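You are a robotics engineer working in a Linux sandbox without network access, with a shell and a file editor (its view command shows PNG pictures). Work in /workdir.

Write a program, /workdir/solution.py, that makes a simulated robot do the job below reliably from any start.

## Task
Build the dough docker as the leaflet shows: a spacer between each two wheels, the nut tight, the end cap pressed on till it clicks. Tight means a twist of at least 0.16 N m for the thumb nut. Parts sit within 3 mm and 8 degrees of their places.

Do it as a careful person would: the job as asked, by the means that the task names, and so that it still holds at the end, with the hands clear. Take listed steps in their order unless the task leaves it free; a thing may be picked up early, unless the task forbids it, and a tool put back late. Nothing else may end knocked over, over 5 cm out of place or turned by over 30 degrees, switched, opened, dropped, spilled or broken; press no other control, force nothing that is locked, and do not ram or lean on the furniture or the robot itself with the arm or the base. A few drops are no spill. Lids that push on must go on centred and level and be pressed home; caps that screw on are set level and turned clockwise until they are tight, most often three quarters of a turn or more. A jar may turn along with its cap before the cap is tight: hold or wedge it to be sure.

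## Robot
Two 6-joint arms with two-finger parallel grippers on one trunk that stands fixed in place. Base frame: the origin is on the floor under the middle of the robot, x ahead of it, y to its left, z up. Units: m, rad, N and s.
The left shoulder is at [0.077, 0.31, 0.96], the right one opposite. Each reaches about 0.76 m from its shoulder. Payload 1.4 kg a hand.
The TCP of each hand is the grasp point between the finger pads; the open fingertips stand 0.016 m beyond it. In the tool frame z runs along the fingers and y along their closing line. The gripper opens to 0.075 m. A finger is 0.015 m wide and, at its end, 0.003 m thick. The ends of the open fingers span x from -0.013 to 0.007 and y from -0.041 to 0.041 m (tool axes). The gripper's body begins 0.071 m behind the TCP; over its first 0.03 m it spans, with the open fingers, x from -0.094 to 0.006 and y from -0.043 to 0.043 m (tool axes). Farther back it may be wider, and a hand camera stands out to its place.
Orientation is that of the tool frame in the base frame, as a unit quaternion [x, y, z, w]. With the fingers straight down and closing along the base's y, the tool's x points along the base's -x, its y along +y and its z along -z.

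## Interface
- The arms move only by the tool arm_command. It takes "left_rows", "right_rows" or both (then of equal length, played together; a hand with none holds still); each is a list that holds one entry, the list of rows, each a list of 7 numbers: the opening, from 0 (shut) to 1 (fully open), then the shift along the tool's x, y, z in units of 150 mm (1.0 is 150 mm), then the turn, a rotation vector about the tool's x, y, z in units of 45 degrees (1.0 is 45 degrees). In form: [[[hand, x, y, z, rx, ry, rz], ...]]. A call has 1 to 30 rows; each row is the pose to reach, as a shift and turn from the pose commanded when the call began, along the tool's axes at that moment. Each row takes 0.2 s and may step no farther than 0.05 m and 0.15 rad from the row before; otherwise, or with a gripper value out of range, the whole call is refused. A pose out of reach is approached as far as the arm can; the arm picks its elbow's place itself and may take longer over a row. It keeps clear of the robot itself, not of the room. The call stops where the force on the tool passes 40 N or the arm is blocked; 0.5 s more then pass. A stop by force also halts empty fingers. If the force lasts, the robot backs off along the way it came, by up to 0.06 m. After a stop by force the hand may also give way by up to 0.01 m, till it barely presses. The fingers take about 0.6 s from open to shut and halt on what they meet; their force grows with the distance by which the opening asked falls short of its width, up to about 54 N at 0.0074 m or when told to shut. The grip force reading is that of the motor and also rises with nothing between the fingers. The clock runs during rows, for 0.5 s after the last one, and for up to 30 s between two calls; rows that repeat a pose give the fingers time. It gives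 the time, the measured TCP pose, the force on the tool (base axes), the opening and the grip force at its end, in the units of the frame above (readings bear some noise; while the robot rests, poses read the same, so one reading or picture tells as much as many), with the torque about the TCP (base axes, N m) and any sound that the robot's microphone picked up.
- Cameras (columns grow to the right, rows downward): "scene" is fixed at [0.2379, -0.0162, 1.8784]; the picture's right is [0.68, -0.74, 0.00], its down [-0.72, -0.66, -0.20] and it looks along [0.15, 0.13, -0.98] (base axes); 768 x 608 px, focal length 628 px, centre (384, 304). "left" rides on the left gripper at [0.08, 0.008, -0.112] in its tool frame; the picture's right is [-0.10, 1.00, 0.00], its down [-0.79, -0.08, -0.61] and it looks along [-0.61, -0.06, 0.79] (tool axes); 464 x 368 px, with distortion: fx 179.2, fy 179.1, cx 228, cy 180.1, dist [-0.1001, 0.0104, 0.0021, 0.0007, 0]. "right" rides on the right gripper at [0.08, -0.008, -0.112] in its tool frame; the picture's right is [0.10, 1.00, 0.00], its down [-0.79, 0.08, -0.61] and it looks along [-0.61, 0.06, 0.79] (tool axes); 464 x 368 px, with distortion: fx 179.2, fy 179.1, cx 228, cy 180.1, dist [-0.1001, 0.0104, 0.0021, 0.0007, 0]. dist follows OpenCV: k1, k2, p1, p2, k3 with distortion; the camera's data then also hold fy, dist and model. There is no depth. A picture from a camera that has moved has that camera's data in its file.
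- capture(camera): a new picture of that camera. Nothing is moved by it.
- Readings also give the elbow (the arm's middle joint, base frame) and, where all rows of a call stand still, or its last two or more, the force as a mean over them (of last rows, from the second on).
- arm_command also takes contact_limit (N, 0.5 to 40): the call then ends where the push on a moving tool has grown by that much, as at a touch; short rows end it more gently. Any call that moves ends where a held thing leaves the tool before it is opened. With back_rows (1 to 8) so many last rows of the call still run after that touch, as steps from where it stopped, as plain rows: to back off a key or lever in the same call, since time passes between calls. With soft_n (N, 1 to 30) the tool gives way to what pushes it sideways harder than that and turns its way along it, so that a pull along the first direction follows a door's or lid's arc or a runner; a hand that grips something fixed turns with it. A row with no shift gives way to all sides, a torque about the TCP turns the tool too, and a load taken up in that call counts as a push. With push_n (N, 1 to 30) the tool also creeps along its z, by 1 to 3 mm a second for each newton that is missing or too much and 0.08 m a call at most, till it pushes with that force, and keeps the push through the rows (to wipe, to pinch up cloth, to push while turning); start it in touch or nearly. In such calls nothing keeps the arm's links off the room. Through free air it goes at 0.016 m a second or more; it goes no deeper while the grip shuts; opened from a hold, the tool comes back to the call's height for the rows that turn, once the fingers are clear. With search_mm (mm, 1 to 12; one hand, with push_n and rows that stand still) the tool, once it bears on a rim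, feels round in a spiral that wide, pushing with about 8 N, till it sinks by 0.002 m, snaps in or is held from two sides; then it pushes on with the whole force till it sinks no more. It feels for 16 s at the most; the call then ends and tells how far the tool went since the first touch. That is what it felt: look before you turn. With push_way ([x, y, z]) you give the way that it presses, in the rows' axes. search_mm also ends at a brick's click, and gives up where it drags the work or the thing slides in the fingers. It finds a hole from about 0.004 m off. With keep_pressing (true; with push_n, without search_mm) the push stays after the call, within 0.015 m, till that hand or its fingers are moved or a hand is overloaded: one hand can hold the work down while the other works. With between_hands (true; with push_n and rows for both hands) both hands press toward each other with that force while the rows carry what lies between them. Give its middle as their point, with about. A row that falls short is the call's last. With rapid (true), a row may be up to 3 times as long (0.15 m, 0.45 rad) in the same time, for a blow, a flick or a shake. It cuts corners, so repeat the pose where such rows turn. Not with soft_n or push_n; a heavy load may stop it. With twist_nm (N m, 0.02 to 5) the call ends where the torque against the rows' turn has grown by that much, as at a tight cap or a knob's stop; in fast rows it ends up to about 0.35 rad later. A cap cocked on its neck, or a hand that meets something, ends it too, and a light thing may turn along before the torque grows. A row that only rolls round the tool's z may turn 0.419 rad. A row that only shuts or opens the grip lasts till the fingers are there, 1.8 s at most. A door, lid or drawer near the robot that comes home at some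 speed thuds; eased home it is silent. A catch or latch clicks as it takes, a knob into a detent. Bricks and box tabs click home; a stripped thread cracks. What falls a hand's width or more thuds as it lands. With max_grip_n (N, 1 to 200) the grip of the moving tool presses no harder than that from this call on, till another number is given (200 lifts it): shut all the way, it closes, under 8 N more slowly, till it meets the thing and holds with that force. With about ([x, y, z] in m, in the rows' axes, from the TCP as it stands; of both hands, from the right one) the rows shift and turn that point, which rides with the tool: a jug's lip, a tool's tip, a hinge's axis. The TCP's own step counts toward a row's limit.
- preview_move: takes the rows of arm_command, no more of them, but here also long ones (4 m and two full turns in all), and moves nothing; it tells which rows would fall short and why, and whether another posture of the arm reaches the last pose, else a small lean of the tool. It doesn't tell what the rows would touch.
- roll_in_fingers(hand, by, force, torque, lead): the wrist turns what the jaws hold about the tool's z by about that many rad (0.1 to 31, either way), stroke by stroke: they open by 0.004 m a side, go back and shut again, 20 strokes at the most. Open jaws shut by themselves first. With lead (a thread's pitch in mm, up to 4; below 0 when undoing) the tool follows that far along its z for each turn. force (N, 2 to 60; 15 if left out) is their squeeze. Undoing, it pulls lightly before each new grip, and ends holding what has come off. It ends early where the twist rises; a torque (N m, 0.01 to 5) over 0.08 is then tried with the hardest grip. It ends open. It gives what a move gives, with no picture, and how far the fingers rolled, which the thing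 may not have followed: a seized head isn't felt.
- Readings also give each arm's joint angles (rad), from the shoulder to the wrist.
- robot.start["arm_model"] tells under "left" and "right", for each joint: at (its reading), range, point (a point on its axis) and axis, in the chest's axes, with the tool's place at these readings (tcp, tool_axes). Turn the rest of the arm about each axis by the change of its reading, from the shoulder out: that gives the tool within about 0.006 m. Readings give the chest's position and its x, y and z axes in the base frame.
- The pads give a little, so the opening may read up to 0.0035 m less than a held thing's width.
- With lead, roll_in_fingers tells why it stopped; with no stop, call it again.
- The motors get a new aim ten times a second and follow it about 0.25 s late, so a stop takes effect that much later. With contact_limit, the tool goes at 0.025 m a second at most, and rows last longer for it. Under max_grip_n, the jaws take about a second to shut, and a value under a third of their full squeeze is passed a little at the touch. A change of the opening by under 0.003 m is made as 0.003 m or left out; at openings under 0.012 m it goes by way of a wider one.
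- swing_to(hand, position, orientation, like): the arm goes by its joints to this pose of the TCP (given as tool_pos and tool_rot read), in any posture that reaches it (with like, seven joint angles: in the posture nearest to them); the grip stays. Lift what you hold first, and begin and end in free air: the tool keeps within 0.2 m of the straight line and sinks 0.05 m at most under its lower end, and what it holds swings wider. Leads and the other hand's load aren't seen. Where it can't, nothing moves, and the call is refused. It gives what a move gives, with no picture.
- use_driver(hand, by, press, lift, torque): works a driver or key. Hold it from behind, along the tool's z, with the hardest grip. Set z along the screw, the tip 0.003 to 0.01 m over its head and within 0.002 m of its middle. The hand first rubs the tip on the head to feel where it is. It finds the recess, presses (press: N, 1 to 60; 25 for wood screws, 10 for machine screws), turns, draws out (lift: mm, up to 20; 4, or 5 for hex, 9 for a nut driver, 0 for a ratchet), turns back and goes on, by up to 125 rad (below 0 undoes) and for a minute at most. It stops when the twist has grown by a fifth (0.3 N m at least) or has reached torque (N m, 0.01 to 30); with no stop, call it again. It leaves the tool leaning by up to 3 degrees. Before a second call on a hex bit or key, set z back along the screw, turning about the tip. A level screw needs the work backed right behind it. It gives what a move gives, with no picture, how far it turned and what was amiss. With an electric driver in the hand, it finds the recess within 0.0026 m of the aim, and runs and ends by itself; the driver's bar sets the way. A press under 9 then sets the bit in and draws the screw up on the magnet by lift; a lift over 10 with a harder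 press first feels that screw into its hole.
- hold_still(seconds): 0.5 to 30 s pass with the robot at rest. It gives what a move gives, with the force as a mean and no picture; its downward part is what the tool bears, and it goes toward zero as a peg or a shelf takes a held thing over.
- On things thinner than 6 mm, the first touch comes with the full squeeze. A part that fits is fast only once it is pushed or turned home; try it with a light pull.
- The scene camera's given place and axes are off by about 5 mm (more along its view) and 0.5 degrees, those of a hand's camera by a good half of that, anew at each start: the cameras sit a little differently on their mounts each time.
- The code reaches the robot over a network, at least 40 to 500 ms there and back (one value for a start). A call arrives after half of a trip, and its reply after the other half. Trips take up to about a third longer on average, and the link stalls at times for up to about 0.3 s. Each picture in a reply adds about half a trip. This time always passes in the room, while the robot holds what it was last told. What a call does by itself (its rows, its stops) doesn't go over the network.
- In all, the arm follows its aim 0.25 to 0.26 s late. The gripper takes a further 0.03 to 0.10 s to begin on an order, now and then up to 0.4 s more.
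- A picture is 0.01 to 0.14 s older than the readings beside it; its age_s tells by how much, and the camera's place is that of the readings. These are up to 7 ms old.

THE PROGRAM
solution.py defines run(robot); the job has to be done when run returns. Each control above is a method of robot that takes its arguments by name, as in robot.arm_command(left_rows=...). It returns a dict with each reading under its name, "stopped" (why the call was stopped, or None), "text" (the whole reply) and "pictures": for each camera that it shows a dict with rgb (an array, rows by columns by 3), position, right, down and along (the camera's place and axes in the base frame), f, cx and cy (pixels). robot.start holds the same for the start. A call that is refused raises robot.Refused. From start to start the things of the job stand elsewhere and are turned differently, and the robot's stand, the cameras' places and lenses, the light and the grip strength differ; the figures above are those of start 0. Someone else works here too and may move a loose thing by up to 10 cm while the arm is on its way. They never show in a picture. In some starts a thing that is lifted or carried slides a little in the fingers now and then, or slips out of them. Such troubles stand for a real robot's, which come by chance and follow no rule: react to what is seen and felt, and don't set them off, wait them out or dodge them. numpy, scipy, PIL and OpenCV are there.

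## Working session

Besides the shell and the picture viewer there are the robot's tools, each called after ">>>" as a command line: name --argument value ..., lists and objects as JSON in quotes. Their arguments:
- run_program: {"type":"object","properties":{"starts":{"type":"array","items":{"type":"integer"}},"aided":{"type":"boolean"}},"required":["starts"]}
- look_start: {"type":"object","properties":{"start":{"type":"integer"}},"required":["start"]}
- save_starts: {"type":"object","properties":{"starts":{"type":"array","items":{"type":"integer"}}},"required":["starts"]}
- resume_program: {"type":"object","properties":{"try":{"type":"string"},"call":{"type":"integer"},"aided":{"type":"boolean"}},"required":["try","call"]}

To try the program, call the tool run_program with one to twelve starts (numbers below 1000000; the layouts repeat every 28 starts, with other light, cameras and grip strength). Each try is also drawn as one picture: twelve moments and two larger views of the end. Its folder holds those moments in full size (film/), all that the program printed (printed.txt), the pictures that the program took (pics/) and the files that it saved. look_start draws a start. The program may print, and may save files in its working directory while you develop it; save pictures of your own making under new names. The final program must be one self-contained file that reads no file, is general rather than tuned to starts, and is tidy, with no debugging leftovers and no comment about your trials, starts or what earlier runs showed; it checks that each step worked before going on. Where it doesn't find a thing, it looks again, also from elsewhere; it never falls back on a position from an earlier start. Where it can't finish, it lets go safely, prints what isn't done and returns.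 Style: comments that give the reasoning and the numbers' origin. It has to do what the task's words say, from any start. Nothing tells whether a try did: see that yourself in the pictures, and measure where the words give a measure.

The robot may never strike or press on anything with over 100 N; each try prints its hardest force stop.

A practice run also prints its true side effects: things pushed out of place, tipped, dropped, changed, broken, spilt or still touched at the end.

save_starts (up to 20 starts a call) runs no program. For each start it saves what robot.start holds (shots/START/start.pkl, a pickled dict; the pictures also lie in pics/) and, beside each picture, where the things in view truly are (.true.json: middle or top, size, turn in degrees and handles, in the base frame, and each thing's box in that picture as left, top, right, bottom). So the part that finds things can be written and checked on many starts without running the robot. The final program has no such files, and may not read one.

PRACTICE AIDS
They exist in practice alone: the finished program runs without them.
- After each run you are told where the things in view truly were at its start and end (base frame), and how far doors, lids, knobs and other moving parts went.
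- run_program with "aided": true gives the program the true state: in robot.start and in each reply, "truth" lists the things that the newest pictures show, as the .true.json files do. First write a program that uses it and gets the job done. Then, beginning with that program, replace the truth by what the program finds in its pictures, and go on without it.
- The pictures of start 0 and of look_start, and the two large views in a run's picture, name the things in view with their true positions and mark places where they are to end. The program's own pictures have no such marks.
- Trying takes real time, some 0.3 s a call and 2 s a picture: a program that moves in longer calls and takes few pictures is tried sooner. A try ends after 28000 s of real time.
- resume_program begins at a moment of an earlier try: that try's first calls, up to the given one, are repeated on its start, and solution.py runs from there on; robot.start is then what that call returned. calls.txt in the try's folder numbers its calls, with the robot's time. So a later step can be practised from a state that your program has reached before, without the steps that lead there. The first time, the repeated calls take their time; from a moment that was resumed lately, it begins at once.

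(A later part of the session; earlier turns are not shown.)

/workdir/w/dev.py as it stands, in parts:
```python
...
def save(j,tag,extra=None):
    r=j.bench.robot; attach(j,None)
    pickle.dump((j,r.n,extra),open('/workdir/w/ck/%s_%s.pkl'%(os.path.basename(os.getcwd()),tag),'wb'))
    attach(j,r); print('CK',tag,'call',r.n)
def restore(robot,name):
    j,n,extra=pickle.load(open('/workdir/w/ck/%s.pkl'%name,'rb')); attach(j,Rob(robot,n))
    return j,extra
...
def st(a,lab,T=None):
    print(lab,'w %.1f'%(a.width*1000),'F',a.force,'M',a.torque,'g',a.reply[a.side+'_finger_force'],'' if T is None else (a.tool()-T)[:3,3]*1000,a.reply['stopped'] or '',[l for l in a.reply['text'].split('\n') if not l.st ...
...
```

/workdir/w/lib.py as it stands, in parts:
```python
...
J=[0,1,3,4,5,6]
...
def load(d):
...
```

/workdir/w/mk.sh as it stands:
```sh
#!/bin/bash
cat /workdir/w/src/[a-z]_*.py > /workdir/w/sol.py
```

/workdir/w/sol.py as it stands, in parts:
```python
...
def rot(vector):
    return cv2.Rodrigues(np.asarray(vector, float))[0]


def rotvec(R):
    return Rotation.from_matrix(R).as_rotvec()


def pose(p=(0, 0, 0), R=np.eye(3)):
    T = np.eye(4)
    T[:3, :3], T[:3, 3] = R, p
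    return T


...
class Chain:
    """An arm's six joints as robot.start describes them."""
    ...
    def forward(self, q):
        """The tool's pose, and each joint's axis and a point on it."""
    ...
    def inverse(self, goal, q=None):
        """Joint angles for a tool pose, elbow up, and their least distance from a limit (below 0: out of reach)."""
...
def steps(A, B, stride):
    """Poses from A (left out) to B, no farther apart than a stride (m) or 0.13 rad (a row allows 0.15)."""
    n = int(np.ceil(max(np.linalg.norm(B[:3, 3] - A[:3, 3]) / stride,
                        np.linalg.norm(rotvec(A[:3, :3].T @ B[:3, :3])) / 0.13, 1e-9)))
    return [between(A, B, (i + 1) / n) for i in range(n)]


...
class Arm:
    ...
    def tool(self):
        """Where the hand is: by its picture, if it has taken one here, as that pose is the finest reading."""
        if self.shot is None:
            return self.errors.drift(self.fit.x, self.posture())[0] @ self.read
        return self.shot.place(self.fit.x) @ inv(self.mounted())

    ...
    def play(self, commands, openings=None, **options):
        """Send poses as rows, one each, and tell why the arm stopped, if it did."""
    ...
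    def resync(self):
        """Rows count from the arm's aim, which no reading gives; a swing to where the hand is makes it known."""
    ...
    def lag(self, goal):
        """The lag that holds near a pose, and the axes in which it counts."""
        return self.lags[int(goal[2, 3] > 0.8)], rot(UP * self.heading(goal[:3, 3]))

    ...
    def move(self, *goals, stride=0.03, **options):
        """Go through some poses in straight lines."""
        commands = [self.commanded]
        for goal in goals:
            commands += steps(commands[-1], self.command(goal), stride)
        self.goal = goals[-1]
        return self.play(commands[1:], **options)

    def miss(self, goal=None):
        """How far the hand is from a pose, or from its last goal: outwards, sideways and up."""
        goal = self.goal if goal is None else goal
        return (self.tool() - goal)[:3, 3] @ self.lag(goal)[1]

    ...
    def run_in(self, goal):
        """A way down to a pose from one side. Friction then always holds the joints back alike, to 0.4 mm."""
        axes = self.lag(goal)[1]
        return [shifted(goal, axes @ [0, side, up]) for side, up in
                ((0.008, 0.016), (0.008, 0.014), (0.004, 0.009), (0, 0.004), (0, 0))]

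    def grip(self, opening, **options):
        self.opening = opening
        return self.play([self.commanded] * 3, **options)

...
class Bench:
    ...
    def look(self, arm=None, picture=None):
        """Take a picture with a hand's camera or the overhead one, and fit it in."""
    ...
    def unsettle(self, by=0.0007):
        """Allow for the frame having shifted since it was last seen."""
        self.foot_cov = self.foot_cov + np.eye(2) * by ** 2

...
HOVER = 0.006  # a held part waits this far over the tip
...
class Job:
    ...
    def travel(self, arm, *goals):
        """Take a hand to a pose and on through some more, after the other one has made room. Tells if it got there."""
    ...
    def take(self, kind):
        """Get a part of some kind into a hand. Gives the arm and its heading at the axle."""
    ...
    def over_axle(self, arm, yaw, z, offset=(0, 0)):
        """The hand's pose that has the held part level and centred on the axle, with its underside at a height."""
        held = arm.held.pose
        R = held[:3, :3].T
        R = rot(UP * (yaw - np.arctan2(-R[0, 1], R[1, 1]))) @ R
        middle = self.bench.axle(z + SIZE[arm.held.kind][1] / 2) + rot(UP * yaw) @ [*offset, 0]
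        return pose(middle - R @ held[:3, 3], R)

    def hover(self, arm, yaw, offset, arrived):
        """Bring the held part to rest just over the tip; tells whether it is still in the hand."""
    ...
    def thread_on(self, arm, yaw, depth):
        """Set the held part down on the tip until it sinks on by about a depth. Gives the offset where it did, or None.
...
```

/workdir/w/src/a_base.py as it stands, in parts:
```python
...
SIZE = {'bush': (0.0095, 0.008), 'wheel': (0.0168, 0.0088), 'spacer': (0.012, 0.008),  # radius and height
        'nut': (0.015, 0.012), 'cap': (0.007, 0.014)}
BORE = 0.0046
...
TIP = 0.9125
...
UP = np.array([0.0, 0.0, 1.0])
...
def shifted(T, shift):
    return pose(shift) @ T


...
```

>>> resume_program --try "017_start0" --call 582 --aided true

```text
start 0: the program ran to its end; ended at 1116 s after 44 calls; force stops 0; side effects: none; picture: runs/018_start0/film.png
truly, at the start (base frame, m): brass bush middle [0.339, -0.032, 0.744], turned -137.0 degrees; pin wheel middle [0.634, 0.134, 0.744], turned -91.0 degrees; blue spacer middle [0.531, -0.176, 0.744], turned -79.0 degrees; pin wheel middle [0.55, 0.184, 0.744], turned -46.0 degrees; blue spacer middle [0.462, -0.049, 0.744], turned 0.0 degrees; pin wheel middle [0.55, 0.094, 0.744], turned -24.0 degrees; blue spacer middle [0.51, -0.095, 0.744], turned -166.0 degrees; pin wheel middle [0.507, 0.28, 0.744], turned -24.0 degrees; blue spacer middle [0.414, -0.036, 0.744], turned 158.0 degrees; pin wheel middle [0.465, 0.119, 0.744], turned 20.0 degrees; blue spacer middle [0.419, -0.237, 0.744], turned 42.0 degrees; pin wheel middle [0.388, 0.205, 0.744], turned 67.0 degrees; blue spacer middle [0.469, -0.217, 0.744], turned 69.0 degrees; pin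 wheel middle [0.358, 0.078, 0.744], turned 65.0 degrees; brass bush middle [0.477, 0.021, 0.744], turned -34.0 degrees; thumb nut middle [0.7, -0.095, 0.746], turned 125.0 degrees
truly, at the end (base frame, m): pin wheel middle [0.525, -0.001, 0.875], turned -104.0 degrees; blue spacer middle [0.525, -0.002, 0.833], turned -39.0 degrees; pin wheel middle [0.525, -0.002, 0.825], turned -66.0 degrees; blue spacer middle [0.526, -0.001, 0.816], turned 5.0 degrees; pin wheel middle [0.526, -0.001, 0.842], turned -27.0 degrees; blue spacer middle [0.525, -0.001, 0.85], turned -162.0 degrees; pin wheel middle [0.525, -0.002, 0.858], turned -66.0 degrees; pin wheel middle [0.525, -0.002, 0.808], turned -6.0 degrees; blue spacer middle [0.525, -0.002, 0.867], turned 67.0 degrees; pin wheel middle [0.526, -0.002, 0.791], turned 45.0 degrees; pin wheel middle [0.525, -0.002, 0.774], turned 81.0 degrees; brass bush middle [0.525, -0.002, 0.884], turned 0.0 degrees; thumb nut middle [0.525, -0.001, 0.895], turned 140.0 degrees; red end cap middle [0.629, -0.138, 0.747], turned -134.0 degrees; docker frame middle [0.602, -0.001, 0.832], turned -90.0 degrees; pink box right lid wing middle [0.376, 0.511, 0.741], turned to 0.0 degrees (shut 90.0, open 0.0)
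truly, parts that move: pink box right lid wing turns from 90 (shut) to 0 (open) degrees: 0 at the start, 0 to 0 on the way, 0 at the end
.1 ] w 28.1 F [4.7 2.3 1.7] M [-0.09 -0.1   0.22] g 32.6   []
      ([0.526, -0.001, 0.895], 146.0, 0)
cmd 36 is 38.1 miss [0.74 3.51 1.15] w 28.1 F [9.5 3.3 2.2] M [-0.07  0.08  0.31] g 32.1   []
      ([0.526, 0.002, 0.896], 145.0, 1)
cmd 34 is 36.5 miss [1.79 4.08 1.33] w 28.1 F [10.3  3.9  2. ] M [-0.08  0.07  0.36] g 32.4   []
      ([0.526, 0.003, 0.896], 144.0, 1)
cmd 32 is 34.5 miss [2.08 3.1  1.45] w 28.1 F [9.7 4.1 2. ] M [-0.03  0.09  0.34] g 31.8   []
      ([0.526, 0.004, 0.896], 143.0, 2)
cmd 30 is 32.5 miss [2.23 3.15 1.41] w 28.1 F [5.6 2.9 1.7] M [-0.04 -0.05  0.33] g 32.1   []
      ([0.526, 0.004, 0.896], 141.0, 2)
cmd 28 is 30.4 miss [2.05 3.3  0.51] w 28.1 F [-6.9 -4.2 -0.4] M [ 0.03 -0.1   0.33] g 32.5   []
      ([0.526, 0.004, 0.896], 139.0, 2)
cmd 26 is 28.9 miss [2.22 3.19 0.84] w 28.1 F [2.5 1.4 2.7] M [-0.07 -0.08  0.5 ] g 32.2   []
      ([0.526, 0.004, 0.896], 138.0, 2)
cmd 24 is 27.4 miss [2.06 3.18 0.8 ] w 28.1 F [0.8 0.6 0.7] M [-0.01 -0.08  0.53] g 33.1   []
      ([0.526, 0.004, 0.896], 138.0, 2)
cmd 22 is 25.7 miss [2.28 3.4  1.05] w 28.5 F [3.  0.9 1.4] M [-0.04 -0.02  0.58] g 34.0   []
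      ([0.526, 0.004, 0.896], 138.0, 2)
cmd 20 is 23.3 miss [2.47 3.76 1.12] w 28.5 F [8.9 3.1 0.2] M [ 0.04 -0.06  0.57] g 35.0   []
      ([0.526, 0.004, 0.896], 138.0, 2)
cmd 17 is 20.1 miss [2.5  2.94 0.69] w 28.9 F [-1.5 -0.2  1.3] M [-0.07 -0.23  0.49] g 36.0   []
      ([0.526, 0.004, 0.896], 138.0, 2)
cmd 14 is 17.0 miss [2.31 2.97 1.27] w 28.9 F [9.  4.6 1.6] M [-0.11 -0.06  0.49] g 35.3   []
      ([0.526, 0.004, 0.896], 138.0, 2)
cmd 10 is 12.7 miss [1.71 2.7  0.63] w 28.9 F [3.1 1.7 1.9] M [-0.02 -0.09  0.36] g 32.0   []
      ([0.526, 0.003, 0.896], 138.0, 2)
cmd 5 is 7.0 miss [1.47 2.92 0.77] w 28.5 F [1.6 0.5 2.4] M [-0.04 -0.15  0.23] g 30.7   []
      ([0.526, 0.004, 0.896], 138.0, 2)
cmd 0 is 2.1 miss [1.16 3.14 0.64] w 28.1 F [ 0.2 -0.5 -0.6] M [ 0.02 -0.06  0.3 ] g 28.7   []
      ([0.526, 0.003, 0.896], 138.0, 2)
cmd -6 is -2.8 miss [1.29 3.22 1.16] w 28.5 F [6.7 4.5 1. ] M [-0.09 -0.08  0.57] g 29.5   []
      ([0.526, 0.004, 0.896], 138.0, 2)
cmd -12 is -8.9 miss [1.55 2.5  0.46] w 28.9 F [-4.6 -4.2 -0.5] M [-0.09 -0.2   0.48] g 31.6   []
      ([0.526, 0.003, 0.896], 138.0, 1)
cmd -20 is -17.4 miss [-0.47  3.1   0.69] w 28.9 F [-4.1 -2.8  0.2] M [ 0.   -0.09  0.33] g 32.4   []
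      ([0.526, 0.003, 0.896], 138.0, 1)
open w 41.8 F [-2.2 -1.9 -0.6] M [ 0.05 -0.02  0.07] g 0.1   []
([0.525, -0.001, 0.895], 140.0, 0)
```

```bash
cat /workdir/runs/018_start0/printed.txt | cut -c1-250
```

```text
at [-0.82  0.    1.56] w 41.4 F [4.6 1.6 1.3] M [-0.03  0.06 -0.02] g 0.1   []
grip w 28.1 F [-3.  -2.1 -0.1] M [ 0.01 -0.02 -0.03] g 32.6   []
([0.526, -0.002, 0.895], 146.0, 0)
cmd 38 is 39.3 miss [-0.18  0.87  1.1 ] w 28.1 F [4.7 2.3 1.7] M [-0.09 -0.1   0.22] g 32.6   []
      ([0.526, -0.001, 0.895], 146.0, 0)
cmd 36 is 38.1 miss [0.74 3.51 1.15] w 28.1 F [9.5 3.3 2.2] M [-0.07  0.08  0.31] g 32.1   []
      ([0.526, 0.002, 0.896], 145.0, 1)
cmd 34 is 36.5 miss [1.79 4.08 1.33] w 28.1 F [10.3  3.9  2. ] M [-0.08  0.07  0.36] g 32.4   []
      ([0.526, 0.003, 0.896], 144.0, 1)
cmd 32 is 34.5 miss [2.08 3.1  1.45] w 28.1 F [9.7 4.1 2. ] M [-0.03  0.09  0.34] g 31.8   []
      ([0.526, 0.004, 0.896], 143.0, 2)
cmd 30 is 32.5 miss [2.23 3.15 1.41] w 28.1 F [5.6 2.9 1.7] M [-0.04 -0.05  0.33] g 32.1   []
      ([0.526, 0.004, 0.896], 141.0, 2)
cmd 28 is 30.4 miss [2.05 3.3  0.51] w 28.1 F [-6.9 -4.2 -0.4] M [ 0.03 -0.1   0.33] g 32.5   []
      ([0.526, 0.004, 0.896], 139.0, 2)
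cmd 26 is 28.9 miss [2.22 3.19 0.84] w 28.1 F [2.5 1.4 2.7] M [-0.07 -0.08  0.5 ] g 32.2   []
      ([0.526, 0.004, 0.896], 138.0, 2)
cmd 24 is 27.4 miss [2.06 3.18 0.8 ] w 28.1 F [0.8 0.6 0.7] M [-0.01 -0.08  0.53] g 33.1   []
      ([0.526, 0.004, 0.896], 138.0, 2)
cmd 22 is 25.7 miss [2.28 3.4  1.05] w 28.5 F [3.  0.9 1.4] M [-0.04 -0.02  0.58] g 34.0   []
      ([0.526, 0.004, 0.896], 138.0, 2)
cmd 20 is 23.3 miss [2.47 3.76 1.12] w 28.5 F [8.9 3.1 0.2] M [ 0.04 -0.06  0.57] g 35.0   []
      ([0.526, 0.004, 0.896], 138.0, 2)
cmd 17 is 20.1 miss [2.5  2.94 0.69] w 28.9 F [-1.5 -0.2  1.3] M [-0.07 -0.23  0.49] g 36.0   []
      ([0.526, 0.004, 0.896], 138.0, 2)
cmd 14 is 17.0 miss [2.31 2.97 1.27] w 28.9 F [9.  4.6 1.6] M [-0.11 -0.06  0.49] g 35.3   []
      ([0.526, 0.004, 0.896], 138.0, 2)
cmd 10 is 12.7 miss [1.71 2.7  0.63] w 28.9 F [3.1 1.7 1.9] M [-0.02 -0.09  0.36] g 32.0   []
      ([0.526, 0.003, 0.896], 138.0, 2)
cmd 5 is 7.0 miss [1.47 2.92 0.77] w 28.5 F [1.6 0.5 2.4] M [-0.04 -0.15  0.23] g 30.7   []
      ([0.526, 0.004, 0.896], 138.0, 2)
cmd 0 is 2.1 miss [1.16 3.14 0.64] w 28.1 F [ 0.2 -0.5 -0.6] M [ 0.02 -0.06  0.3 ] g 28.7   []
      ([0.526, 0.003, 0.896], 138.0, 2)
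cmd -6 is -2.8 miss [1.29 3.22 1.16] w 28.5 F [6.7 4.5 1. ] M [-0.09 -0.08  0.57] g 29.5   []
      ([0.526, 0.004, 0.896], 138.0, 2)
cmd -12 is -8.9 miss [1.55 2.5  0.46] w 28.9 F [-4.6 -4.2 -0.5] M [-0.09 -0.2   0.48] g 31.6   []
      ([0.526, 0.003, 0.896], 138.0, 1)
cmd -20 is -17.4 miss [-0.47  3.1   0.69] w 28.9 F [-4.1 -2.8  0.2] M [ 0.   -0.09  0.33] g 32.4   []
      ([0.526, 0.003, 0.896], 138.0, 1)
open w 41.8 F [-2.2 -1.9 -0.6] M [ 0.05 -0.02  0.07] g 0.1   []
([0.525, -0.001, 0.895], 140.0, 0)
```

```bash
cd /workdir/w; cat > t30.py <<'E'
from dev import *
def data(run,ck,side):
    j,n,_=pickle.load(open('/workdir/w/ck/%s.pkl'%ck,'rb')); a=j.bench.arms[side]; ch=a.chain
    cmd=a.commanded if a.in_step else None; out=[]
    for nm,kw,r in load('/workdir/runs/'+run)[1:]:
        if nm=='swing_to' and kw['hand']==side: cmd=pose(kw['position'],Rotation.from_quat(kw['orientation']).as_matrix())
        elif nm=='arm_command' and side+'_rows' in kw and cmd is not None:
            row=np.array(kw[side+'_rows'][0][-1]); cmd=cmd@pose(row[1:4]*0.15,rot(row[4:]*np.pi/4))
            if r['stopped'] or 'out of reach' in r['text']: cmd=None; continue
            read=pose(r[side+'_tool_pos'],Rotation.from_quat(r[side+'_tool_rot']).as_matrix())
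            q=np.array(r[side+'_joint angles'])[Chain.JOINTS]
            q0,_=ch.inverse(read,q); q1,_=ch.inverse(cmd,q)
            T,ax,pt=ch.forward(q0); J=np.c_[np.cross(ax,T[:3,3]-pt),ax].T
            out.append(np.r_[q1-q0,-J.T@np.r_[r[side+'_force'],r[side+'_wrist_torque']]])
    return np.array(out)
D=np.vstack([data('018_start0','017_start0_tight','right'),data('017_start0','015_start0_nutfree','right'),data('015_start0','013_start0_s14','right'),data('014_start0','013_start0_s14','right')])
for i in range(6):
    k=np.polyfit(D[:,i],D[:,6+i],1); print(i,k,'corr %.2f'%np.corrcoef(D[:,i],D[:,6+i])[0,1],'dq sd deg %.2f'%np.degrees(D[:,i].std()),'tau sd %.2f'%D[:,6+i].std(), 'inv',1/np.polyfit(D[:,6+i],D[:,i],1)[0])
E
python t30.py; python - <<'E'
import pickle
s=pickle.load(open('/workdir/shots/0/start.pkl','rb')); print(s['arm_model']['right'])
E
```

```text
0 [76.69  0.12] corr 0.20 dq sd deg 0.11 tau sd 0.73 inv 1860.9044731594743
1 [12.92  0.09] corr 0.10 dq sd deg 0.44 tau sd 1.01 inv 1321.040337860475
2 [35.94  0.01] corr 0.27 dq sd deg 0.74 tau sd 1.73 inv 497.16696700565916
3 [-11.61  -0.17] corr -0.07 dq sd deg 0.58 tau sd 1.58 inv -2089.139464060078
4 [-2.38  0.03] corr -0.14 dq sd deg 0.67 tau sd 0.20 inv -128.77004165148344
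5 [12.49  0.02] corr 0.52 dq sd deg 0.69 tau sd 0.29 inv 46.55765093497025
{'at': [-0.60737, 0.07697, 0.0, 1.58005, 1.4748, 1.58319, -0.60406], 'range': [[-2.58309, 3.01942], [-1.53589, 2.05949], [0.0, 0.0], [0.03491, 3.05433], [-1.53589, 1.53589], [0.03491, 3.10669], [-2.05949, 2.05949]], 'point': [[0.06, -0.3, -0.0409], [0.0764, -0.3114, 0.0], [0.0764, -0.3114, 0.0], [0.0931, -0.323, 0.2632], [0.2978, -0.4652, 0.3019], [0.3308, -0.4882, 0.2283], [0.2984, -0.4662, 0.1926]], 'axis': [[0.0, 0.0, 1.0], [0.5707, 0.8212, 0.0], [0.0, 0.0, 0.0], [0.5707, 0.8212, 0.0], [0.5707, 0.8212, 0.0], [-0.8211, 0.5707, -0.0098], [0.0009, -0.0157, -0.9999]], 'slides': [False, False, False, False, False, False, False], 'tcp': [0.2545, -0.4681, 0.0616], 'tool_axes': [[-1.0, 0.0033, -0.001], [0.0033, 0.9999, -0.0157], [0.0009, -0.0157, -0.9999]]}
```

```bash
cd /workdir/w; sed -i "s/'cap': (0.007, 0.014)/'cap': (0.0078, 0.0148)/" src/a_base.py; ./mk.sh; cat > ../solution.py <<'E'
import sys; sys.path.insert(0,'/workdir/w')
from dev import *
def tr(r,name='red end cap'):
    t=[x for x in r.get('truth',[]) if x['name']==name]
    return (t[0]['centre'],t[0]['foot_top_z'],t[0]['tilt']) if t else None
def run(robot):
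    j,(side,z)=restore(robot,'017_start0_tight'); b=j.bench; a=b.arms[side]; P=j.planner
    def truth(): r=b.robot.capture(camera=a.side); return tr(r),tr(r,'thumb nut')
    a.move(shifted(a.tool(),UP*0.045)); a.resync(); a.on_axle=False
    b.stacked.append('nut'); b.unsettle()
    b.look(a)
    a,yaw=j.take('cap')
    arrived=j.travel(a,*a.run_in(j.over_axle(a,yaw,TIP+HOVER)))
    for off in np.array([(0,0),(-1.2,0),(1.2,0),(-2.4,0),(2.4,0),(0,4)])/1000:
        j.hover(a,yaw,off,arrived); arrived=False
        print('truth',truth())
        a.move(j.over_axle(a,yaw,TIP-0.009,off),stride=0.003); st(a,'PECK %s %s'%(off*1000,a.miss()*1000)); print('truth',truth())
        b.unsettle()
        a.move(shifted(a.goal,UP*0.019),stride=0.01); st(a,'   up %s'%(a.miss()*1000))
    save(j,'capheld',(a.side,yaw))
E
```

```text
(no output)
```

>>> resume_program --try "017_start0" --call 582 --aided true

```text
start 0: the program ran to its end; ended at 1144 s after 51 calls; force stops 0; side effects: docker cap is still touched; picture: runs/019_start0/film.png
truly, at the start (base frame, m): brass bush middle [0.339, -0.032, 0.744], turned -137.0 degrees; pin wheel middle [0.634, 0.134, 0.744], turned -91.0 degrees; blue spacer middle [0.531, -0.176, 0.744], turned -79.0 degrees; pin wheel middle [0.55, 0.184, 0.744], turned -46.0 degrees; blue spacer middle [0.462, -0.049, 0.744], turned 0.0 degrees; pin wheel middle [0.55, 0.094, 0.744], turned -24.0 degrees; blue spacer middle [0.51, -0.095, 0.744], turned -166.0 degrees; pin wheel middle [0.507, 0.28, 0.744], turned -24.0 degrees; blue spacer middle [0.414, -0.036, 0.744], turned 158.0 degrees; pin wheel middle [0.465, 0.119, 0.744], turned 20.0 degrees; blue spacer middle [0.419, -0.237, 0.744], turned 42.0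 degrees; pin wheel middle [0.388, 0.205, 0.744], turned 67.0 degrees; blue spacer middle [0.469, -0.217, 0.744], turned 69.0 degrees; pin wheel middle [0.358, 0.078, 0.744], turned 65.0 degrees; brass bush middle [0.477, 0.021, 0.744], turned -34.0 degrees; thumb nut middle [0.7, -0.095, 0.746], turned 125.0 degrees
truly, at the end (base frame, m): pin wheel middle [0.525, -0.001, 0.875], turned -105.0 degrees; pin wheel middle [0.525, -0.001, 0.825], turned -67.0 degrees; pin wheel middle [0.526, -0.001, 0.842], turned -28.0 degrees; pin wheel middle [0.526, -0.001, 0.858], turned -66.0 degrees; pin wheel middle [0.526, -0.001, 0.808], turned -6.0 degrees; blue spacer middle [0.526, -0.001, 0.867], turned 66.0 degrees; pin wheel middle [0.526, -0.001, 0.791], turned 45.0 degrees; pin wheel middle [0.525, -0.001, 0.774], turned 81.0 degrees; brass bush middle [0.526, -0.001, 0.884], turned 0.0 degrees; thumb nut middle [0.525, -0.001, 0.895], turned 146.0 degrees; red end cap middle [0.527, 0.005, 0.933], turned -117.0 degrees; docker frame middle [0.602, -0.001, 0.832], turned -90.0 degrees; pink box right lid wing middle [0.376, 0.511, 0.741], turned to 0.0 degrees (shut 90.0, open 0.0); pink box right back ear middle [0.366, 0.617, 0.741], turned to 0.0 degrees (shut 90.0, open 0.0); pink box lid flap middle [0.468, 0.417, 0.741], turned to 0.0 degrees (shut 90.0, open 0.0); pink box lid middle [0.468, 0.514, 0.741], turned to 0.0 degrees (shut 90.0, open 0.0)
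truly, parts that move: pink box right lid wing turns from 90 (shut) to 0 (open) degrees: 0 at the start, 0 to 0 on the way, 0 at the end; pink box right back ear turns from 90 (shut) to 0 (open) degrees: 0 at the start, 0 to 0 on the way, 0 at the end; pink box lid flap turns from 90 (shut) to 0 (open) degrees: 0 at the start, 0 to 0 on the way, 0 at the end; pink box lid turns from 90 (shut) to 0 (open) degrees: 0 at the start, 0 to 0 on the way, 0 at the end; pink box back wall turns from 90 (shut) to 0 (open) degrees: -0 at the start, -0 to -0 on the way, -0 at the end
0.92], [0.912, 0.928], 1), ([0.526, 0.001, 0.895], [0.889, 0.902], 1))
   up [-1.71  0.45 -2.18] w 14.8 F [-10.6  -6.1  -3.2] M [ 0.02 -0.1  -0.06] g 25.9   []
   rod -0.24 of 0.98
   rod 0.28 of 1.87
held px [-0.07 -0.22] score 0.80
hover [-0.51  0.75  4.18] off [-0.6   0.57  4.18] axle [531.08   4.49]
truth (([0.528, 0.001, 0.931], [0.923, 0.938], 0), ([0.525, -0.001, 0.895], [0.889, 0.901], 0))
PECK [1.2 0. ] [3.24 0.5  7.65] w 14.8 F [3.9 2.2 3.5] M [-0.08  0.06  0.  ] g 26.3   []
truth (([0.532, 0.003, 0.92], [0.912, 0.927], 1), ([0.526, 0.001, 0.895], [0.889, 0.902], 1))
   up [-1.02  0.53 -1.89] w 14.8 F [-8.  -5.6 -2.8] M [ 0.05 -0.05  0.01] g 26.0   []
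   rod -0.07 of 0.98
   rod 0.70 of 1.89
held px [ 0.15 -0.81] score 0.80
hover [-0.05 -0.76 -5.01] off [-0.3  -0.82 -5.01] axle [531.26   4.68]
   rod 0.09 of 0.69
   rod 0.26 of 1.77
held px [-0.02 -0.31] score 0.79
hover [ 0.72 -0.21 -0.18] off [ 0.64 -0.17 -0.18] axle [531.35   4.69]
truth (([0.526, -0.001, 0.926], [0.919, 0.934], 0), ([0.525, -0.001, 0.895], [0.889, 0.901], 0))
PECK [-2.4  0. ] [-1.3   0.42  1.96] w 14.8 F [4.5 2.2 1.6] M [-0.04  0.07 -0.03] g 26.8   []
truth (([0.525, -0.002, 0.913], [0.906, 0.921], 0), ([0.525, -0.001, 0.895], [0.889, 0.901], 0))
   up [-1.59  0.87 -1.57] w 14.8 F [-3.7 -3.  -2.6] M [ 0.05 -0.05  0.01] g 26.0   []
   rod -0.16 of 0.95
   rod 0.02 of 1.85
held px [-0.03 -0.2 ] score 0.79
hover [0.01 0.85 5.54] off [0.01 0.73 5.54] axle [531.29   4.79]
truth (([0.53, 0.002, 0.932], [0.925, 0.94], 1), ([0.525, -0.001, 0.895], [0.889, 0.901], 0))
PECK [2.4 0. ] [1.11 0.82 7.29] w 14.8 F [-0.9 -0.4  3.3] M [0.01 0.05 0.01] g 26.3   []
truth (([0.532, 0.002, 0.92], [0.912, 0.927], 1), ([0.525, 0.0, 0.895], [0.889, 0.901], 0))
   up [-1.48  0.39 -0.4 ] w 14.8 F [-5.7 -4.5 -1.4] M [ 0.04 -0.04  0.04] g 26.5   []
   rod -0.08 of 0.98
   rod 0.37 of 1.88
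held px [-0.6  -1.11] score 0.80
hover [-1.09 -0.54 -4.14] off [-1.23 -0.6  -4.14] axle [531.37   4.91]
   rod 0.39 of 0.69
   rod 0.33 of 1.76
held px [-0.69 -0.84] score 0.80
hover [ 0.29  0.31 -3.58] off [ 0.2   0.5  -3.58] axle [531.55   4.81]
truth (([0.525, 0.004, 0.923], [0.915, 0.931], 1), ([0.525, -0.001, 0.895], [0.889, 0.901], 0))
PECK [0. 4.] [2.6  0.85 7.86] w 14.8 F [4.3 3.2 1.9] M [0.02 0.06 0.  ] g 25.9   []
truth (([0.529, 0.006, 0.92], [0.912, 0.927], 1), ([0.525, -0.001, 0.895], [0.889, 0.901], 0))
   up [0.37 0.89 2.21] w 14.8 F [-4.3 -2.7 -2. ] M [ 0.14 -0.03  0.02] g 26.5   []
CK capheld call 633
```

```bash
cat /workdir/runs/019_start0/printed.txt | cut -c1-250
```

```text
   rod 0.47 of 1.20
   rod 2.40 of 1.97
--- cap right [ 0.63 -0.13  0.75] [16.33 35.   32.87] t 1084.3
over [ 1.71 -0.76  3.26]
down [-1.17  0.14 -0.2 ]
grasp off [ 1.19  0.01 -0.33] width 14.8
held px [ 0.06 -0.16] score 0.90
held [1.02 0.03 9.79]
   rod 0.20 of 0.79
   rod 1.52 of 1.76
held px [ 0.07 -0.64] score 0.79
hover [-1.   -0.72 -4.95] off [-1.5  -0.57 -4.95] axle [530.88   4.12]
   rod 0.23 of 0.66
   rod 0.81 of 1.70
held px [-0.05 -0.2 ] score 0.79
hover [ 0.17 -0.39  0.34] off [-0.06 -0.28  0.34] axle [531.12   4.15]
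truth (([0.528, -0.001, 0.927], [0.919, 0.934], 0), ([0.525, -0.001, 0.895], [0.889, 0.901], 0))
PECK [0. 0.] [2.24 1.02 7.57] w 14.8 F [-0.1  0.   2.3] M [0.   0.04 0.  ] g 25.5   []
truth (([0.53, 0.001, 0.92], [0.912, 0.927], 1), ([0.525, 0.0, 0.895], [0.889, 0.901], 0))
   up [-0.05  0.88  1.35] w 14.8 F [-9.3 -5.2 -3.5] M [ 0.06 -0.05  0.03] g 26.4   []
   rod -0.17 of 0.94
   rod 0.23 of 1.81
held px [-0.04 -0.21] score 0.79
hover [0.44 0.5  1.45] off [0.38 0.37 1.45] axle [531.1    4.29]
truth (([0.527, 0.0, 0.928], [0.921, 0.936], 0), ([0.525, -0.001, 0.895], [0.889, 0.901], 0))
PECK [-1.2  0. ] [2.92 0.93 7.7 ] w 14.8 F [2.9 2.6 2.8] M [-0.07  0.05 -0.02] g 26.0   []
truth (([0.53, 0.002, 0.92], [0.912, 0.928], 1), ([0.526, 0.001, 0.895], [0.889, 0.902], 1))
   up [-1.71  0.45 -2.18] w 14.8 F [-10.6  -6.1  -3.2] M [ 0.02 -0.1  -0.06] g 25.9   []
   rod -0.24 of 0.98
   rod 0.28 of 1.87
held px [-0.07 -0.22] score 0.80
hover [-0.51  0.75  4.18] off [-0.6   0.57  4.18] axle [531.08   4.49]
truth (([0.528, 0.001, 0.931], [0.923, 0.938], 0), ([0.525, -0.001, 0.895], [0.889, 0.901], 0))
PECK [1.2 0. ] [3.24 0.5  7.65] w 14.8 F [3.9 2.2 3.5] M [-0.08  0.06  0.  ] g 26.3   []
truth (([0.532, 0.003, 0.92], [0.912, 0.927], 1), ([0.526, 0.001, 0.895], [0.889, 0.902], 1))
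   up [-1.02  0.53 -1.89] w 14.8 F [-8.  -5.6 -2.8] M [ 0.05 -0.05  0.01] g 26.0   []
   rod -0.07 of 0.98
   rod 0.70 of 1.89
held px [ 0.15 -0.81] score 0.80
hover [-0.05 -0.76 -5.01] off [-0.3  -0.82 -5.01] axle [531.26   4.68]
   rod 0.09 of 0.69
   rod 0.26 of 1.77
held px [-0.02 -0.31] score 0.79
hover [ 0.72 -0.21 -0.18] off [ 0.64 -0.17 -0.18] axle [531.35   4.69]
truth (([0.526, -0.001, 0.926], [0.919, 0.934], 0), ([0.525, -0.001, 0.895], [0.889, 0.901], 0))
PECK [-2.4  0. ] [-1.3   0.42  1.96] w 14.8 F [4.5 2.2 1.6] M [-0.04  0.07 -0.03] g 26.8   []
truth (([0.525, -0.002, 0.913], [0.906, 0.921], 0), ([0.525, -0.001, 0.895], [0.889, 0.901], 0))
   up [-1.59  0.87 -1.57] w 14.8 F [-3.7 -3.  -2.6] M [ 0.05 -0.05  0.01] g 26.0   []
   rod -0.16 of 0.95
   rod 0.02 of 1.85
held px [-0.03 -0.2 ] score 0.79
hover [0.01 0.85 5.54] off [0.01 0.73 5.54] axle [531.29   4.79]
truth (([0.53, 0.002, 0.932], [0.925, 0.94], 1), ([0.525, -0.001, 0.895], [0.889, 0.901], 0))
PECK [2.4 0. ] [1.11 0.82 7.29] w 14.8 F [-0.9 -0.4  3.3] M [0.01 0.05 0.01] g 26.3   []
truth (([0.532, 0.002, 0.92], [0.912, 0.927], 1), ([0.525, 0.0, 0.895], [0.889, 0.901], 0))
   up [-1.48  0.39 -0.4 ] w 14.8 F [-5.7 -4.5 -1.4] M [ 0.04 -0.04  0.04] g 26.5   []
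   rod -0.08 of 0.98
   rod 0.37 of 1.88
held px [-0.6  -1.11] score 0.80
hover [-1.09 -0.54 -4.14] off [-1.23 -0.6  -4.14] axle [531.37   4.91]
   rod 0.39 of 0.69
   rod 0.33 of 1.76
held px [-0.69 -0.84] score 0.80
hover [ 0.29  0.31 -3.58] off [ 0.2   0.5  -3.58] axle [531.55   4.81]
truth (([0.525, 0.004, 0.923], [0.915, 0.931], 1), ([0.525, -0.001, 0.895], [0.889, 0.901], 0))
PECK [0. 4.] [2.6  0.85 7.86] w 14.8 F [4.3 3.2 1.9] M [0.02 0.06 0.  ] g 25.9   []
truth (([0.529, 0.006, 0.92], [0.912, 0.927], 1), ([0.525, -0.001, 0.895], [0.889, 0.901], 0))
   up [0.37 0.89 2.21] w 14.8 F [-4.3 -2.7 -2. ] M [ 0.14 -0.03  0.02] g 26.5   []
CK capheld call 633
```

```bash
cd /workdir/w; cat > ../solution.py <<'E'
import sys; sys.path.insert(0,'/workdir/w')
from dev import *
def tr(r,name='red end cap'):
    t=[x for x in r.get('truth',[]) if x['name']==name]
    return (t[0]['centre'],t[0]['foot_top_z'],t[0]['tilt']) if t else None
def run(robot):
    j,(side,yaw)=restore(robot,'019_start0_capheld'); b=j.bench; a=b.arms[side]; P=j.planner
    def truth(): r=b.robot.capture(camera=a.side); return tr(r),tr(r,'thumb nut')
    j.ahead[side]=-0.0026
    off=j.thread_on(a,yaw,0.009)
    if off is None: return
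    a.grip(0,max_grip_n=45)
    ref=a.tool(); cmd=a.commanded; print('truth',truth())
    for k in range(16):
        T=a.tool(); e=(T-ref)[:3,3]*[1,1,0]; r=rotvec(T[:3,:3]@ref[:3,:3].T)
        cmd=pose(cmd[:3,3]-e-UP*0.004,rot(-r)@cmd[:3,:3])
        a.play(steps(a.commanded,cmd,0.003))
        T=a.tool(); ax=a.lag(ref)[1]
        q0,_=a.chain.inverse(a.read,a.q); q1,_=a.chain.inverse(cmd,a.q)
        _,axs,pt=a.chain.forward(q0); J=np.c_[np.cross(axs,a.read[:3,3]-pt),axs].T
        st(a,'%d off %s rot %s dq %s tau %s'%(k,(T-ref)[:3,3]@ax*1000,np.degrees(rotvec(T[:3,:3]@ref[:3,:3].T)@ax),np.degrees(q1-q0),-J.T@np.r_[a.force,a.torque]))
        print('     J_z',J[2],'truth',truth())
        if 'click' in a.reply['text'] or a.force[2]>32 or a.reply['stopped']: break
    save(j,'pressed',(a.side,yaw,ref))
E
```

```text
(no output)
```

>>> resume_program --try "019_start0" --call 633 --aided true

```text
start 0: the program ran to its end; ended at 1174 s after 37 calls; force stops 0; side effects: docker cap is still touched; picture: runs/020_start0/film.png
truly, at the start (base frame, m): brass bush middle [0.339, -0.032, 0.744], turned -137.0 degrees; pin wheel middle [0.634, 0.134, 0.744], turned -91.0 degrees; blue spacer middle [0.531, -0.176, 0.744], turned -79.0 degrees; pin wheel middle [0.55, 0.184, 0.744], turned -46.0 degrees; blue spacer middle [0.462, -0.049, 0.744], turned 0.0 degrees; pin wheel middle [0.55, 0.094, 0.744], turned -24.0 degrees; blue spacer middle [0.51, -0.095, 0.744], turned -166.0 degrees; pin wheel middle [0.507, 0.28, 0.744], turned -24.0 degrees; blue spacer middle [0.414, -0.036, 0.744], turned 158.0 degrees; pin wheel middle [0.465, 0.119, 0.744], turned 20.0 degrees; blue spacer middle [0.419, -0.237, 0.744], turned 42.0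 degrees; pin wheel middle [0.388, 0.205, 0.744], turned 67.0 degrees; blue spacer middle [0.469, -0.217, 0.744], turned 69.0 degrees; pin wheel middle [0.358, 0.078, 0.744], turned 65.0 degrees; brass bush middle [0.477, 0.021, 0.744], turned -34.0 degrees; thumb nut middle [0.7, -0.095, 0.746], turned 125.0 degrees
truly, at the end (base frame, m): pin wheel middle [0.526, 0.001, 0.875], turned -105.0 degrees; blue spacer middle [0.526, 0.0, 0.833], turned -40.0 degrees; pin wheel middle [0.526, 0.0, 0.825], turned -67.0 degrees; pin wheel middle [0.526, 0.0, 0.842], turned -28.0 degrees; blue spacer middle [0.526, 0.001, 0.85], turned -163.0 degrees; pin wheel middle [0.526, 0.001, 0.859], turned -66.0 degrees; pin wheel middle [0.526, 0.0, 0.808], turned -6.0 degrees; blue spacer middle [0.526, 0.001, 0.867], turned 66.0 degrees; pin wheel middle [0.526, -0.001, 0.791], turned 45.0 degrees; pin wheel middle [0.525, -0.001, 0.775], turned 81.0 degrees; brass bush middle [0.526, 0.001, 0.884], turned 0.0 degrees; thumb nut middle [0.526, 0.002, 0.895], turned 146.0 degrees; red end cap middle [0.526, 0.002, 0.911], turned -117.0 degrees; docker frame middle [0.603, 0.0, 0.832], turned -90.0 degrees; pink box right lid wing middle [0.376, 0.511, 0.741], turned to 0.0 degrees (shut 90.0, open 0.0); pink box right back ear middle [0.366, 0.617, 0.741], turned to 0.0 degrees (shut 90.0, open 0.0)
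truly, parts that move: pink box right lid wing turns from 90 (shut) to 0 (open) degrees: 0 at the start, 0 to 0 on the way, 0 at the end; pink box right back ear turns from 90 (shut) to 0 (open) degrees: 0 at the start, 0 to 0 on the way, 0 at the end; pink box lid flap turns from 90 (shut) to 0 (open) degrees: 0 at the start, 0 to 0 on the way, 0 at the end; pink box lid turns from 90 (shut) to 0 (open) degrees: 0 at the start, 0 to 0 on the way, 0 at the end
35 -0.1  -0.    0.  ] truth (([0.527, 0.002, 0.912], [0.904, 0.92], 1), ([0.526, 0.001, 0.895], [0.889, 0.902], 1))
9 off [ 1.84  0.72 -1.72] rot [-0.08 -0.73  0.04] dq [-0.42  2.76  1.57  0.85  1.05 -0.35] tau [-1.02  4.51  2.9   0.74  0.29 -0.09] w 14.4 F [-1.3  1.4  8.6] M [-0.05  0.03 -0.02] g 53.8   []
     J_z [ 0.   -0.53 -0.35 -0.1  -0.    0.  ] truth (([0.527, 0.002, 0.912], [0.904, 0.919], 1), ([0.526, 0.001, 0.895], [0.889, 0.902], 1))
10 off [ 1.03  0.74 -2.72] rot [ 0.03 -0.49 -0.08] dq [-0.51  3.14  1.46  1.08  0.99 -0.52] tau [-0.63  3.99  2.53  0.62  0.19  0.02] w 14.4 F [-1.   0.6  7.6] M [-0.04  0.    0.06] g 53.7   ['heard: snap']
     J_z [ 0.   -0.53 -0.35 -0.1  -0.    0.  ] truth (([0.526, 0.001, 0.911], [0.903, 0.919], 1), ([0.526, 0.001, 0.895], [0.889, 0.902], 1))
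11 off [ 1.04  0.72 -3.04] rot [-0.09 -0.49  0.25] dq [-0.59  3.53  1.47  1.18  1.05 -0.33] tau [-0.39  5.01  3.01  0.61  0.09 -0.07] w 14.4 F [-1.7 -0.1  9.6] M [-0.04  0.   -0.06] g 53.6   []
     J_z [ 0.   -0.53 -0.35 -0.1  -0.    0.  ] truth (([0.526, 0.001, 0.911], [0.903, 0.919], 1), ([0.526, 0.001, 0.895], [0.889, 0.902], 1))
12 off [ 0.91  0.68 -3.12] rot [-0.05 -0.36  0.23] dq [-0.67  3.83  1.74  0.96  1.08 -0.18] tau [-0.89  5.27  2.95  0.42  0.26 -0.04] w 14.4 F [-3.   0.  10.2] M [-0.05  0.01  0.01] g 54.1   []
     J_z [ 0.   -0.53 -0.35 -0.1  -0.    0.  ] truth (([0.526, 0.001, 0.911], [0.903, 0.919], 1), ([0.526, 0.001, 0.895], [0.889, 0.902], 1))
13 off [ 0.91  0.83 -3.35] rot [ 0.12 -0.31  0.07] dq [-0.72  4.08  2.04  0.71  1.2  -0.25] tau [-0.62  4.87  1.1  -1.26  0.2   0.06] w 14.4 F [-9.2 -4.7  9.9] M [-0.01 -0.07  0.1 ] g 53.8   []
     J_z [ 0.   -0.53 -0.35 -0.1  -0.    0.  ] truth (([0.526, 0.001, 0.911], [0.903, 0.919], 1), ([0.526, 0.001, 0.895], [0.889, 0.902], 1))
14 off [ 0.99  0.63 -3.39] rot [ 0.23 -0.34  0.1 ] dq [-0.71  4.34  2.4   0.42  1.46 -0.27] tau [-1.61  7.21  4.4   0.95  0.41 -0.03] w 14.4 F [-3.   1.5 13.8] M [-0.14 -0.04  0.03] g 54.0   []
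     J_z [ 0.   -0.53 -0.35 -0.1  -0.    0.  ] truth (([0.526, 0.002, 0.911], [0.903, 0.919], 1), ([0.526, 0.001, 0.895], [0.889, 0.902], 1))
15 off [ 1.19  0.76 -3.83] rot [ 0.31 -0.59  0.02] dq [-0.69  4.83  2.2   0.73  1.74 -0.4 ] tau [-0.12  6.64  3.27  0.05  0.01  0.04] w 14.4 F [-4.6 -2.7 13.1] M [-0.11  0.03  0.02] g 54.0   []
     J_z [ 0.   -0.53 -0.35 -0.1  -0.    0.  ] truth (([0.526, 0.002, 0.911], [0.903, 0.919], 1), ([0.526, 0.002, 0.895], [0.889, 0.902], 1))
CK pressed call 670
```

```bash
cat /workdir/runs/020_start0/printed.txt | cut -c1-330 | head -40
```

```text
   rod -0.14 of 0.95
   rod 0.10 of 1.84
held px [-0.08 -0.31] score 0.79
hover [0.46 0.5  1.89] off [0.43 0.4  1.89] axle [531.51   4.91]
peck [-2.6  0. ] [-0.61  0.79  0.31]
truth (([0.526, -0.001, 0.912], [0.904, 0.919], 0), ([0.525, -0.001, 0.895], [0.889, 0.901], 0))
0 off [ 0.6  -0.34  0.23] rot [-0.01 -0.38  0.03] dq [-0.29  0.12  0.18 -0.11 -0.35 -0.17] tau [-0.27  0.77  0.9   0.53  0.08 -0.04] w 14.4 F [1.4 1.5 1.4] M [-0.02  0.05 -0.02] g 54.3   []
     J_z [ 0.   -0.53 -0.35 -0.1  -0.    0.  ] truth (([0.526, 0.0, 0.912], [0.904, 0.92], 1), ([0.526, -0.001, 0.895], [0.889, 0.901], 0))
1 off [ 0.57 -0.22  0.33] rot [ 0.44 -0.39  0.18] dq [-0.1   0.44  0.42 -0.28  0.22 -0.13] tau [-0.69  1.76  2.27  1.46  0.17 -0.06] w 14.4 F [3.9 4.  3. ] M [-0.06  0.02 -0.03] g 54.0   []
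     J_z [ 0.   -0.53 -0.35 -0.1  -0.    0.  ] truth (([0.526, 0.0, 0.912], [0.904, 0.92], 1), ([0.526, -0.001, 0.895], [0.889, 0.901], 0))
2 off [ 0.53 -0.13 -0.07] rot [ 0.21 -0.32  0.21] dq [ 0.    0.69  0.69 -0.48  0.57  0.02] tau [-0.21  1.13  0.76  0.21  0.09 -0.04] w 14.4 F [-0.1  0.4  2.2] M [ 0.    0.05 -0.01] g 53.9   []
     J_z [ 0.   -0.53 -0.35 -0.1  -0.    0.  ] truth (([0.526, -0.001, 0.912], [0.904, 0.92], 1), ([0.526, -0.001, 0.895], [0.889, 0.902], 0))
3 off [ 1.34  0.58 -0.75] rot [ 0.06 -0.65  0.09] dq [-0.04  1.08  0.52 -0.05  0.62  0.03] tau [-0.2   0.64 -0.88 -1.23  0.08 -0.05] w 14.4 F [-5.5 -3.   1.7] M [ 0.01  0.02 -0.02] g 53.9   []
     J_z [ 0.   -0.53 -0.35 -0.1  -0.    0.  ] truth (([0.527, 0.001, 0.912], [0.904, 0.92], 1), ([0.526, 0.001, 0.895], [0.889, 0.902], 1))
4 off [ 1.55  0.91 -0.85] rot [ 0.13 -0.79  0.12] dq [-0.09  1.57  0.26  0.49  0.77  0.  ] tau [-0.64  2.38  1.57  0.41  0.18 -0.04] w 14.4 F [-0.6  1.   4.6] M [-0.06  0.04  0.  ] g 53.9   []
     J_z [ 0.   -0.53 -0.35 -0.1  -0.    0.  ] truth (([0.527, 0.001, 0.912], [0.904, 0.92], 1), ([0.526, 0.001, 0.895], [0.889, 0.902], 1))
5 off [ 1.56  0.69 -0.96] rot [ 0.1  -0.52  0.07] dq [-0.13  1.79  0.57  0.48  0.88 -0.02] tau [-0.18  1.8   0.38 -0.5   0.04 -0.01] w 14.4 F [-3.5 -1.8  3.7] M [-0.02 -0.01 -0.01] g 54.1   []
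     J_z [ 0.   -0.53 -0.35 -0.1  -0.    0.  ] truth (([0.527, 0.001, 0.912], [0.904, 0.92], 1), ([0.526, 0.001, 0.895], [0.889, 0.902], 1))
6 off [ 1.74  0.79 -1.23] rot [ 0.03 -0.5  -0.07] dq [-0.22  1.94  0.98  0.42  0.82 -0.17] tau [ 0.23  2.79  1.   -0.36 -0.1   0.03] w 14.4 F [-3.2 -2.5  5.6] M [-0.05  0.   -0.01] g 53.6   []
     J_z [ 0.   -0.53 -0.35 -0.1  -0.    0.  ] truth (([0.527, 0.001, 0.912], [0.904, 0.92], 1), ([0.526, 0.001, 0.895], [0.889, 0.902], 1))
7 off [ 1.8   0.89 -1.38] rot [ 0.16 -0.57  0.23] dq [-0.24  2.16  1.27  0.47  1.09 -0.09] tau [-0.93  3.35  1.64  0.04  0.23 -0.08] w 14.4 F [-3.3  0.   6.5] M [-0.05 -0.04 -0.04] g 53.7   []
     J_z [ 0.   -0.53 -0.35 -0.1  -0.    0.  ] truth (([0.527, 0.001, 0.912], [0.904, 0.92], 1), ([0.526, 0.001, 0.895], [0.889, 0.902], 1))
8 off [ 1.81  0.88 -1.47] rot [ 0.16 -0.54 -0.13] dq [-0.31  2.37  1.63  0.45  1.11 -0.35] tau [-0.35  3.59  2.15  0.43  0.11 -0.03] w 14.4 F [-1.2  0.   6.9] M [-0.03  0.03  0.  ] g 53.7   []
     J_z [ 0.   -0.53 -0.35 -0.1  -0.    0.  ] truth (([0.527, 0.002, 0.912], [0.904, 0.92], 1), ([0.526, 0.001, 0.895], [0.889, 0.902], 1))
9 off [ 1.84  0.72 -1.72] rot [-0.08 -0.73  0.04] dq [-0.42  2.76  1.57  0.85  1.05 -0.35] tau [-1.02  4.51  2.9   0.74  0.29 -0.09] w 14.4 F [-1.3  1.4  8.6] M [-0.05  0.03 -0.02] g 53.8   []
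     J_z [ 0.   -0.53 -0.35 -0.1  -0.    0.  ] truth (([0.527, 0.002, 0.912], [0.904, 0.919], 1), ([0.526, 0.001, 0.895], [0.889, 0.902], 1))
10 off [ 1.03  0.74 -2.72] rot [ 0.03 -0.49 -0.08] dq [-0.51  3.14  1.46  1.08  0.99 -0.52] tau [-0.63  3.99  2.53  0.62  0.19  0.02] w 14.4 F [-1.   0.6  7.6] M [-0.04  0.    0.06] g 53.7   ['heard: snap']
     J_z [ 0.   -0.53 -0.35 -0.1  -0.    0.  ] truth (([0.526, 0.001, 0.911], [0.903, 0.919], 1), ([0.526, 0.001, 0.895], [0.889, 0.902], 1))
11 off [ 1.04  0.72 -3.04] rot [-0.09 -0.49  0.25] dq [-0.59  3.53  1.47  1.18  1.05 -0.33] tau [-0.39  5.01  3.01  0.61  0.09 -0.07] w 14.4 F [-1.7 -0.1  9.6] M [-0.04  0.   -0.06] g 53.6   []
     J_z [ 0.   -0.53 -0.35 -0.1  -0.    0.  ] truth (([0.526, 0.001, 0.911], [0.903, 0.919], 1), ([0.526, 0.001, 0.895], [0.889, 0.902], 1))
12 off [ 0.91  0.68 -3.12] rot [-0.05 -0.36  0.23] dq [-0.67  3.83  1.74  0.96  1.08 -0.18] tau [-0.89  5.27  2.95  0.42  0.26 -0.04] w 14.4 F [-3.   0.  10.2] M [-0.05  0.01  0.01] g 54.1   []
     J_z [ 0.   -0.53 -0.35 -0.1  -0.    0.  ] truth (([0.526, 0.001, 0.911], [0.903, 0.919], 1), ([0.526, 0.001, 0.895], [0.889, 0.902], 1))
13 off [ 0.91  0.83 -3.35] rot [ 0.12 -0.31  0.07] dq [-0.72  4.08  2.04  0.71  1.2  -0.25] tau [-0.62  4.87  1.1  -1.26  0.2   0.06] w 14.4 F [-9.2 -4.7  9.9] M [-0.01 -0.07  0.1 ] g 53.8   []
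     J_z [ 0.   -0.53 -0.35 -0.1  -0.    0.  ] truth (([0.526, 0.001, 0.911], [0.903, 0.919], 1), ([0.526, 0.001, 0.895], [0.889, 0.902], 1))
14 off [ 0.99  0.63 -3.39] rot [ 0.23 -0.34  0.1 ] dq [-0.71  4.34  2.4   0.42  1.46 -0.27] tau [-1.61  7.21  4.4   0.95  0.41 -0.03] w 14.4 F [-3.   1.5 13.8] M [-0.14 -0.04  0.03] g 54.0   []
     J_z [ 0.   -0.53 -0.35 -0.1  -0.    0.  ] truth (([0.526, 0.002, 0.911], [0.903, 0.919], 1), ([0.526, 0.001, 0.895], [0.889, 0.902], 1))
15 off [ 1.19  0.76 -3.83] rot [ 0.31 -0.59  0.02] dq [-0.69  4.83  2.2   0.73  1.74 -0.4 ] tau [-0.12  6.64  3.27  0.05  0.01  0.04] w 14.4 F [-4.6 -2.7 13.1] M [-0.11  0.03  0.02] g 54.0   []
     J_z [ 0.   -0.53 -0.35 -0.1  -0.    0.  ] truth (([0.526, 0.002, 0.911], [0.903, 0.919], 1), ([0.526, 0.002, 0.895], [0.889, 0.902], 1))
CK pressed call 670
```

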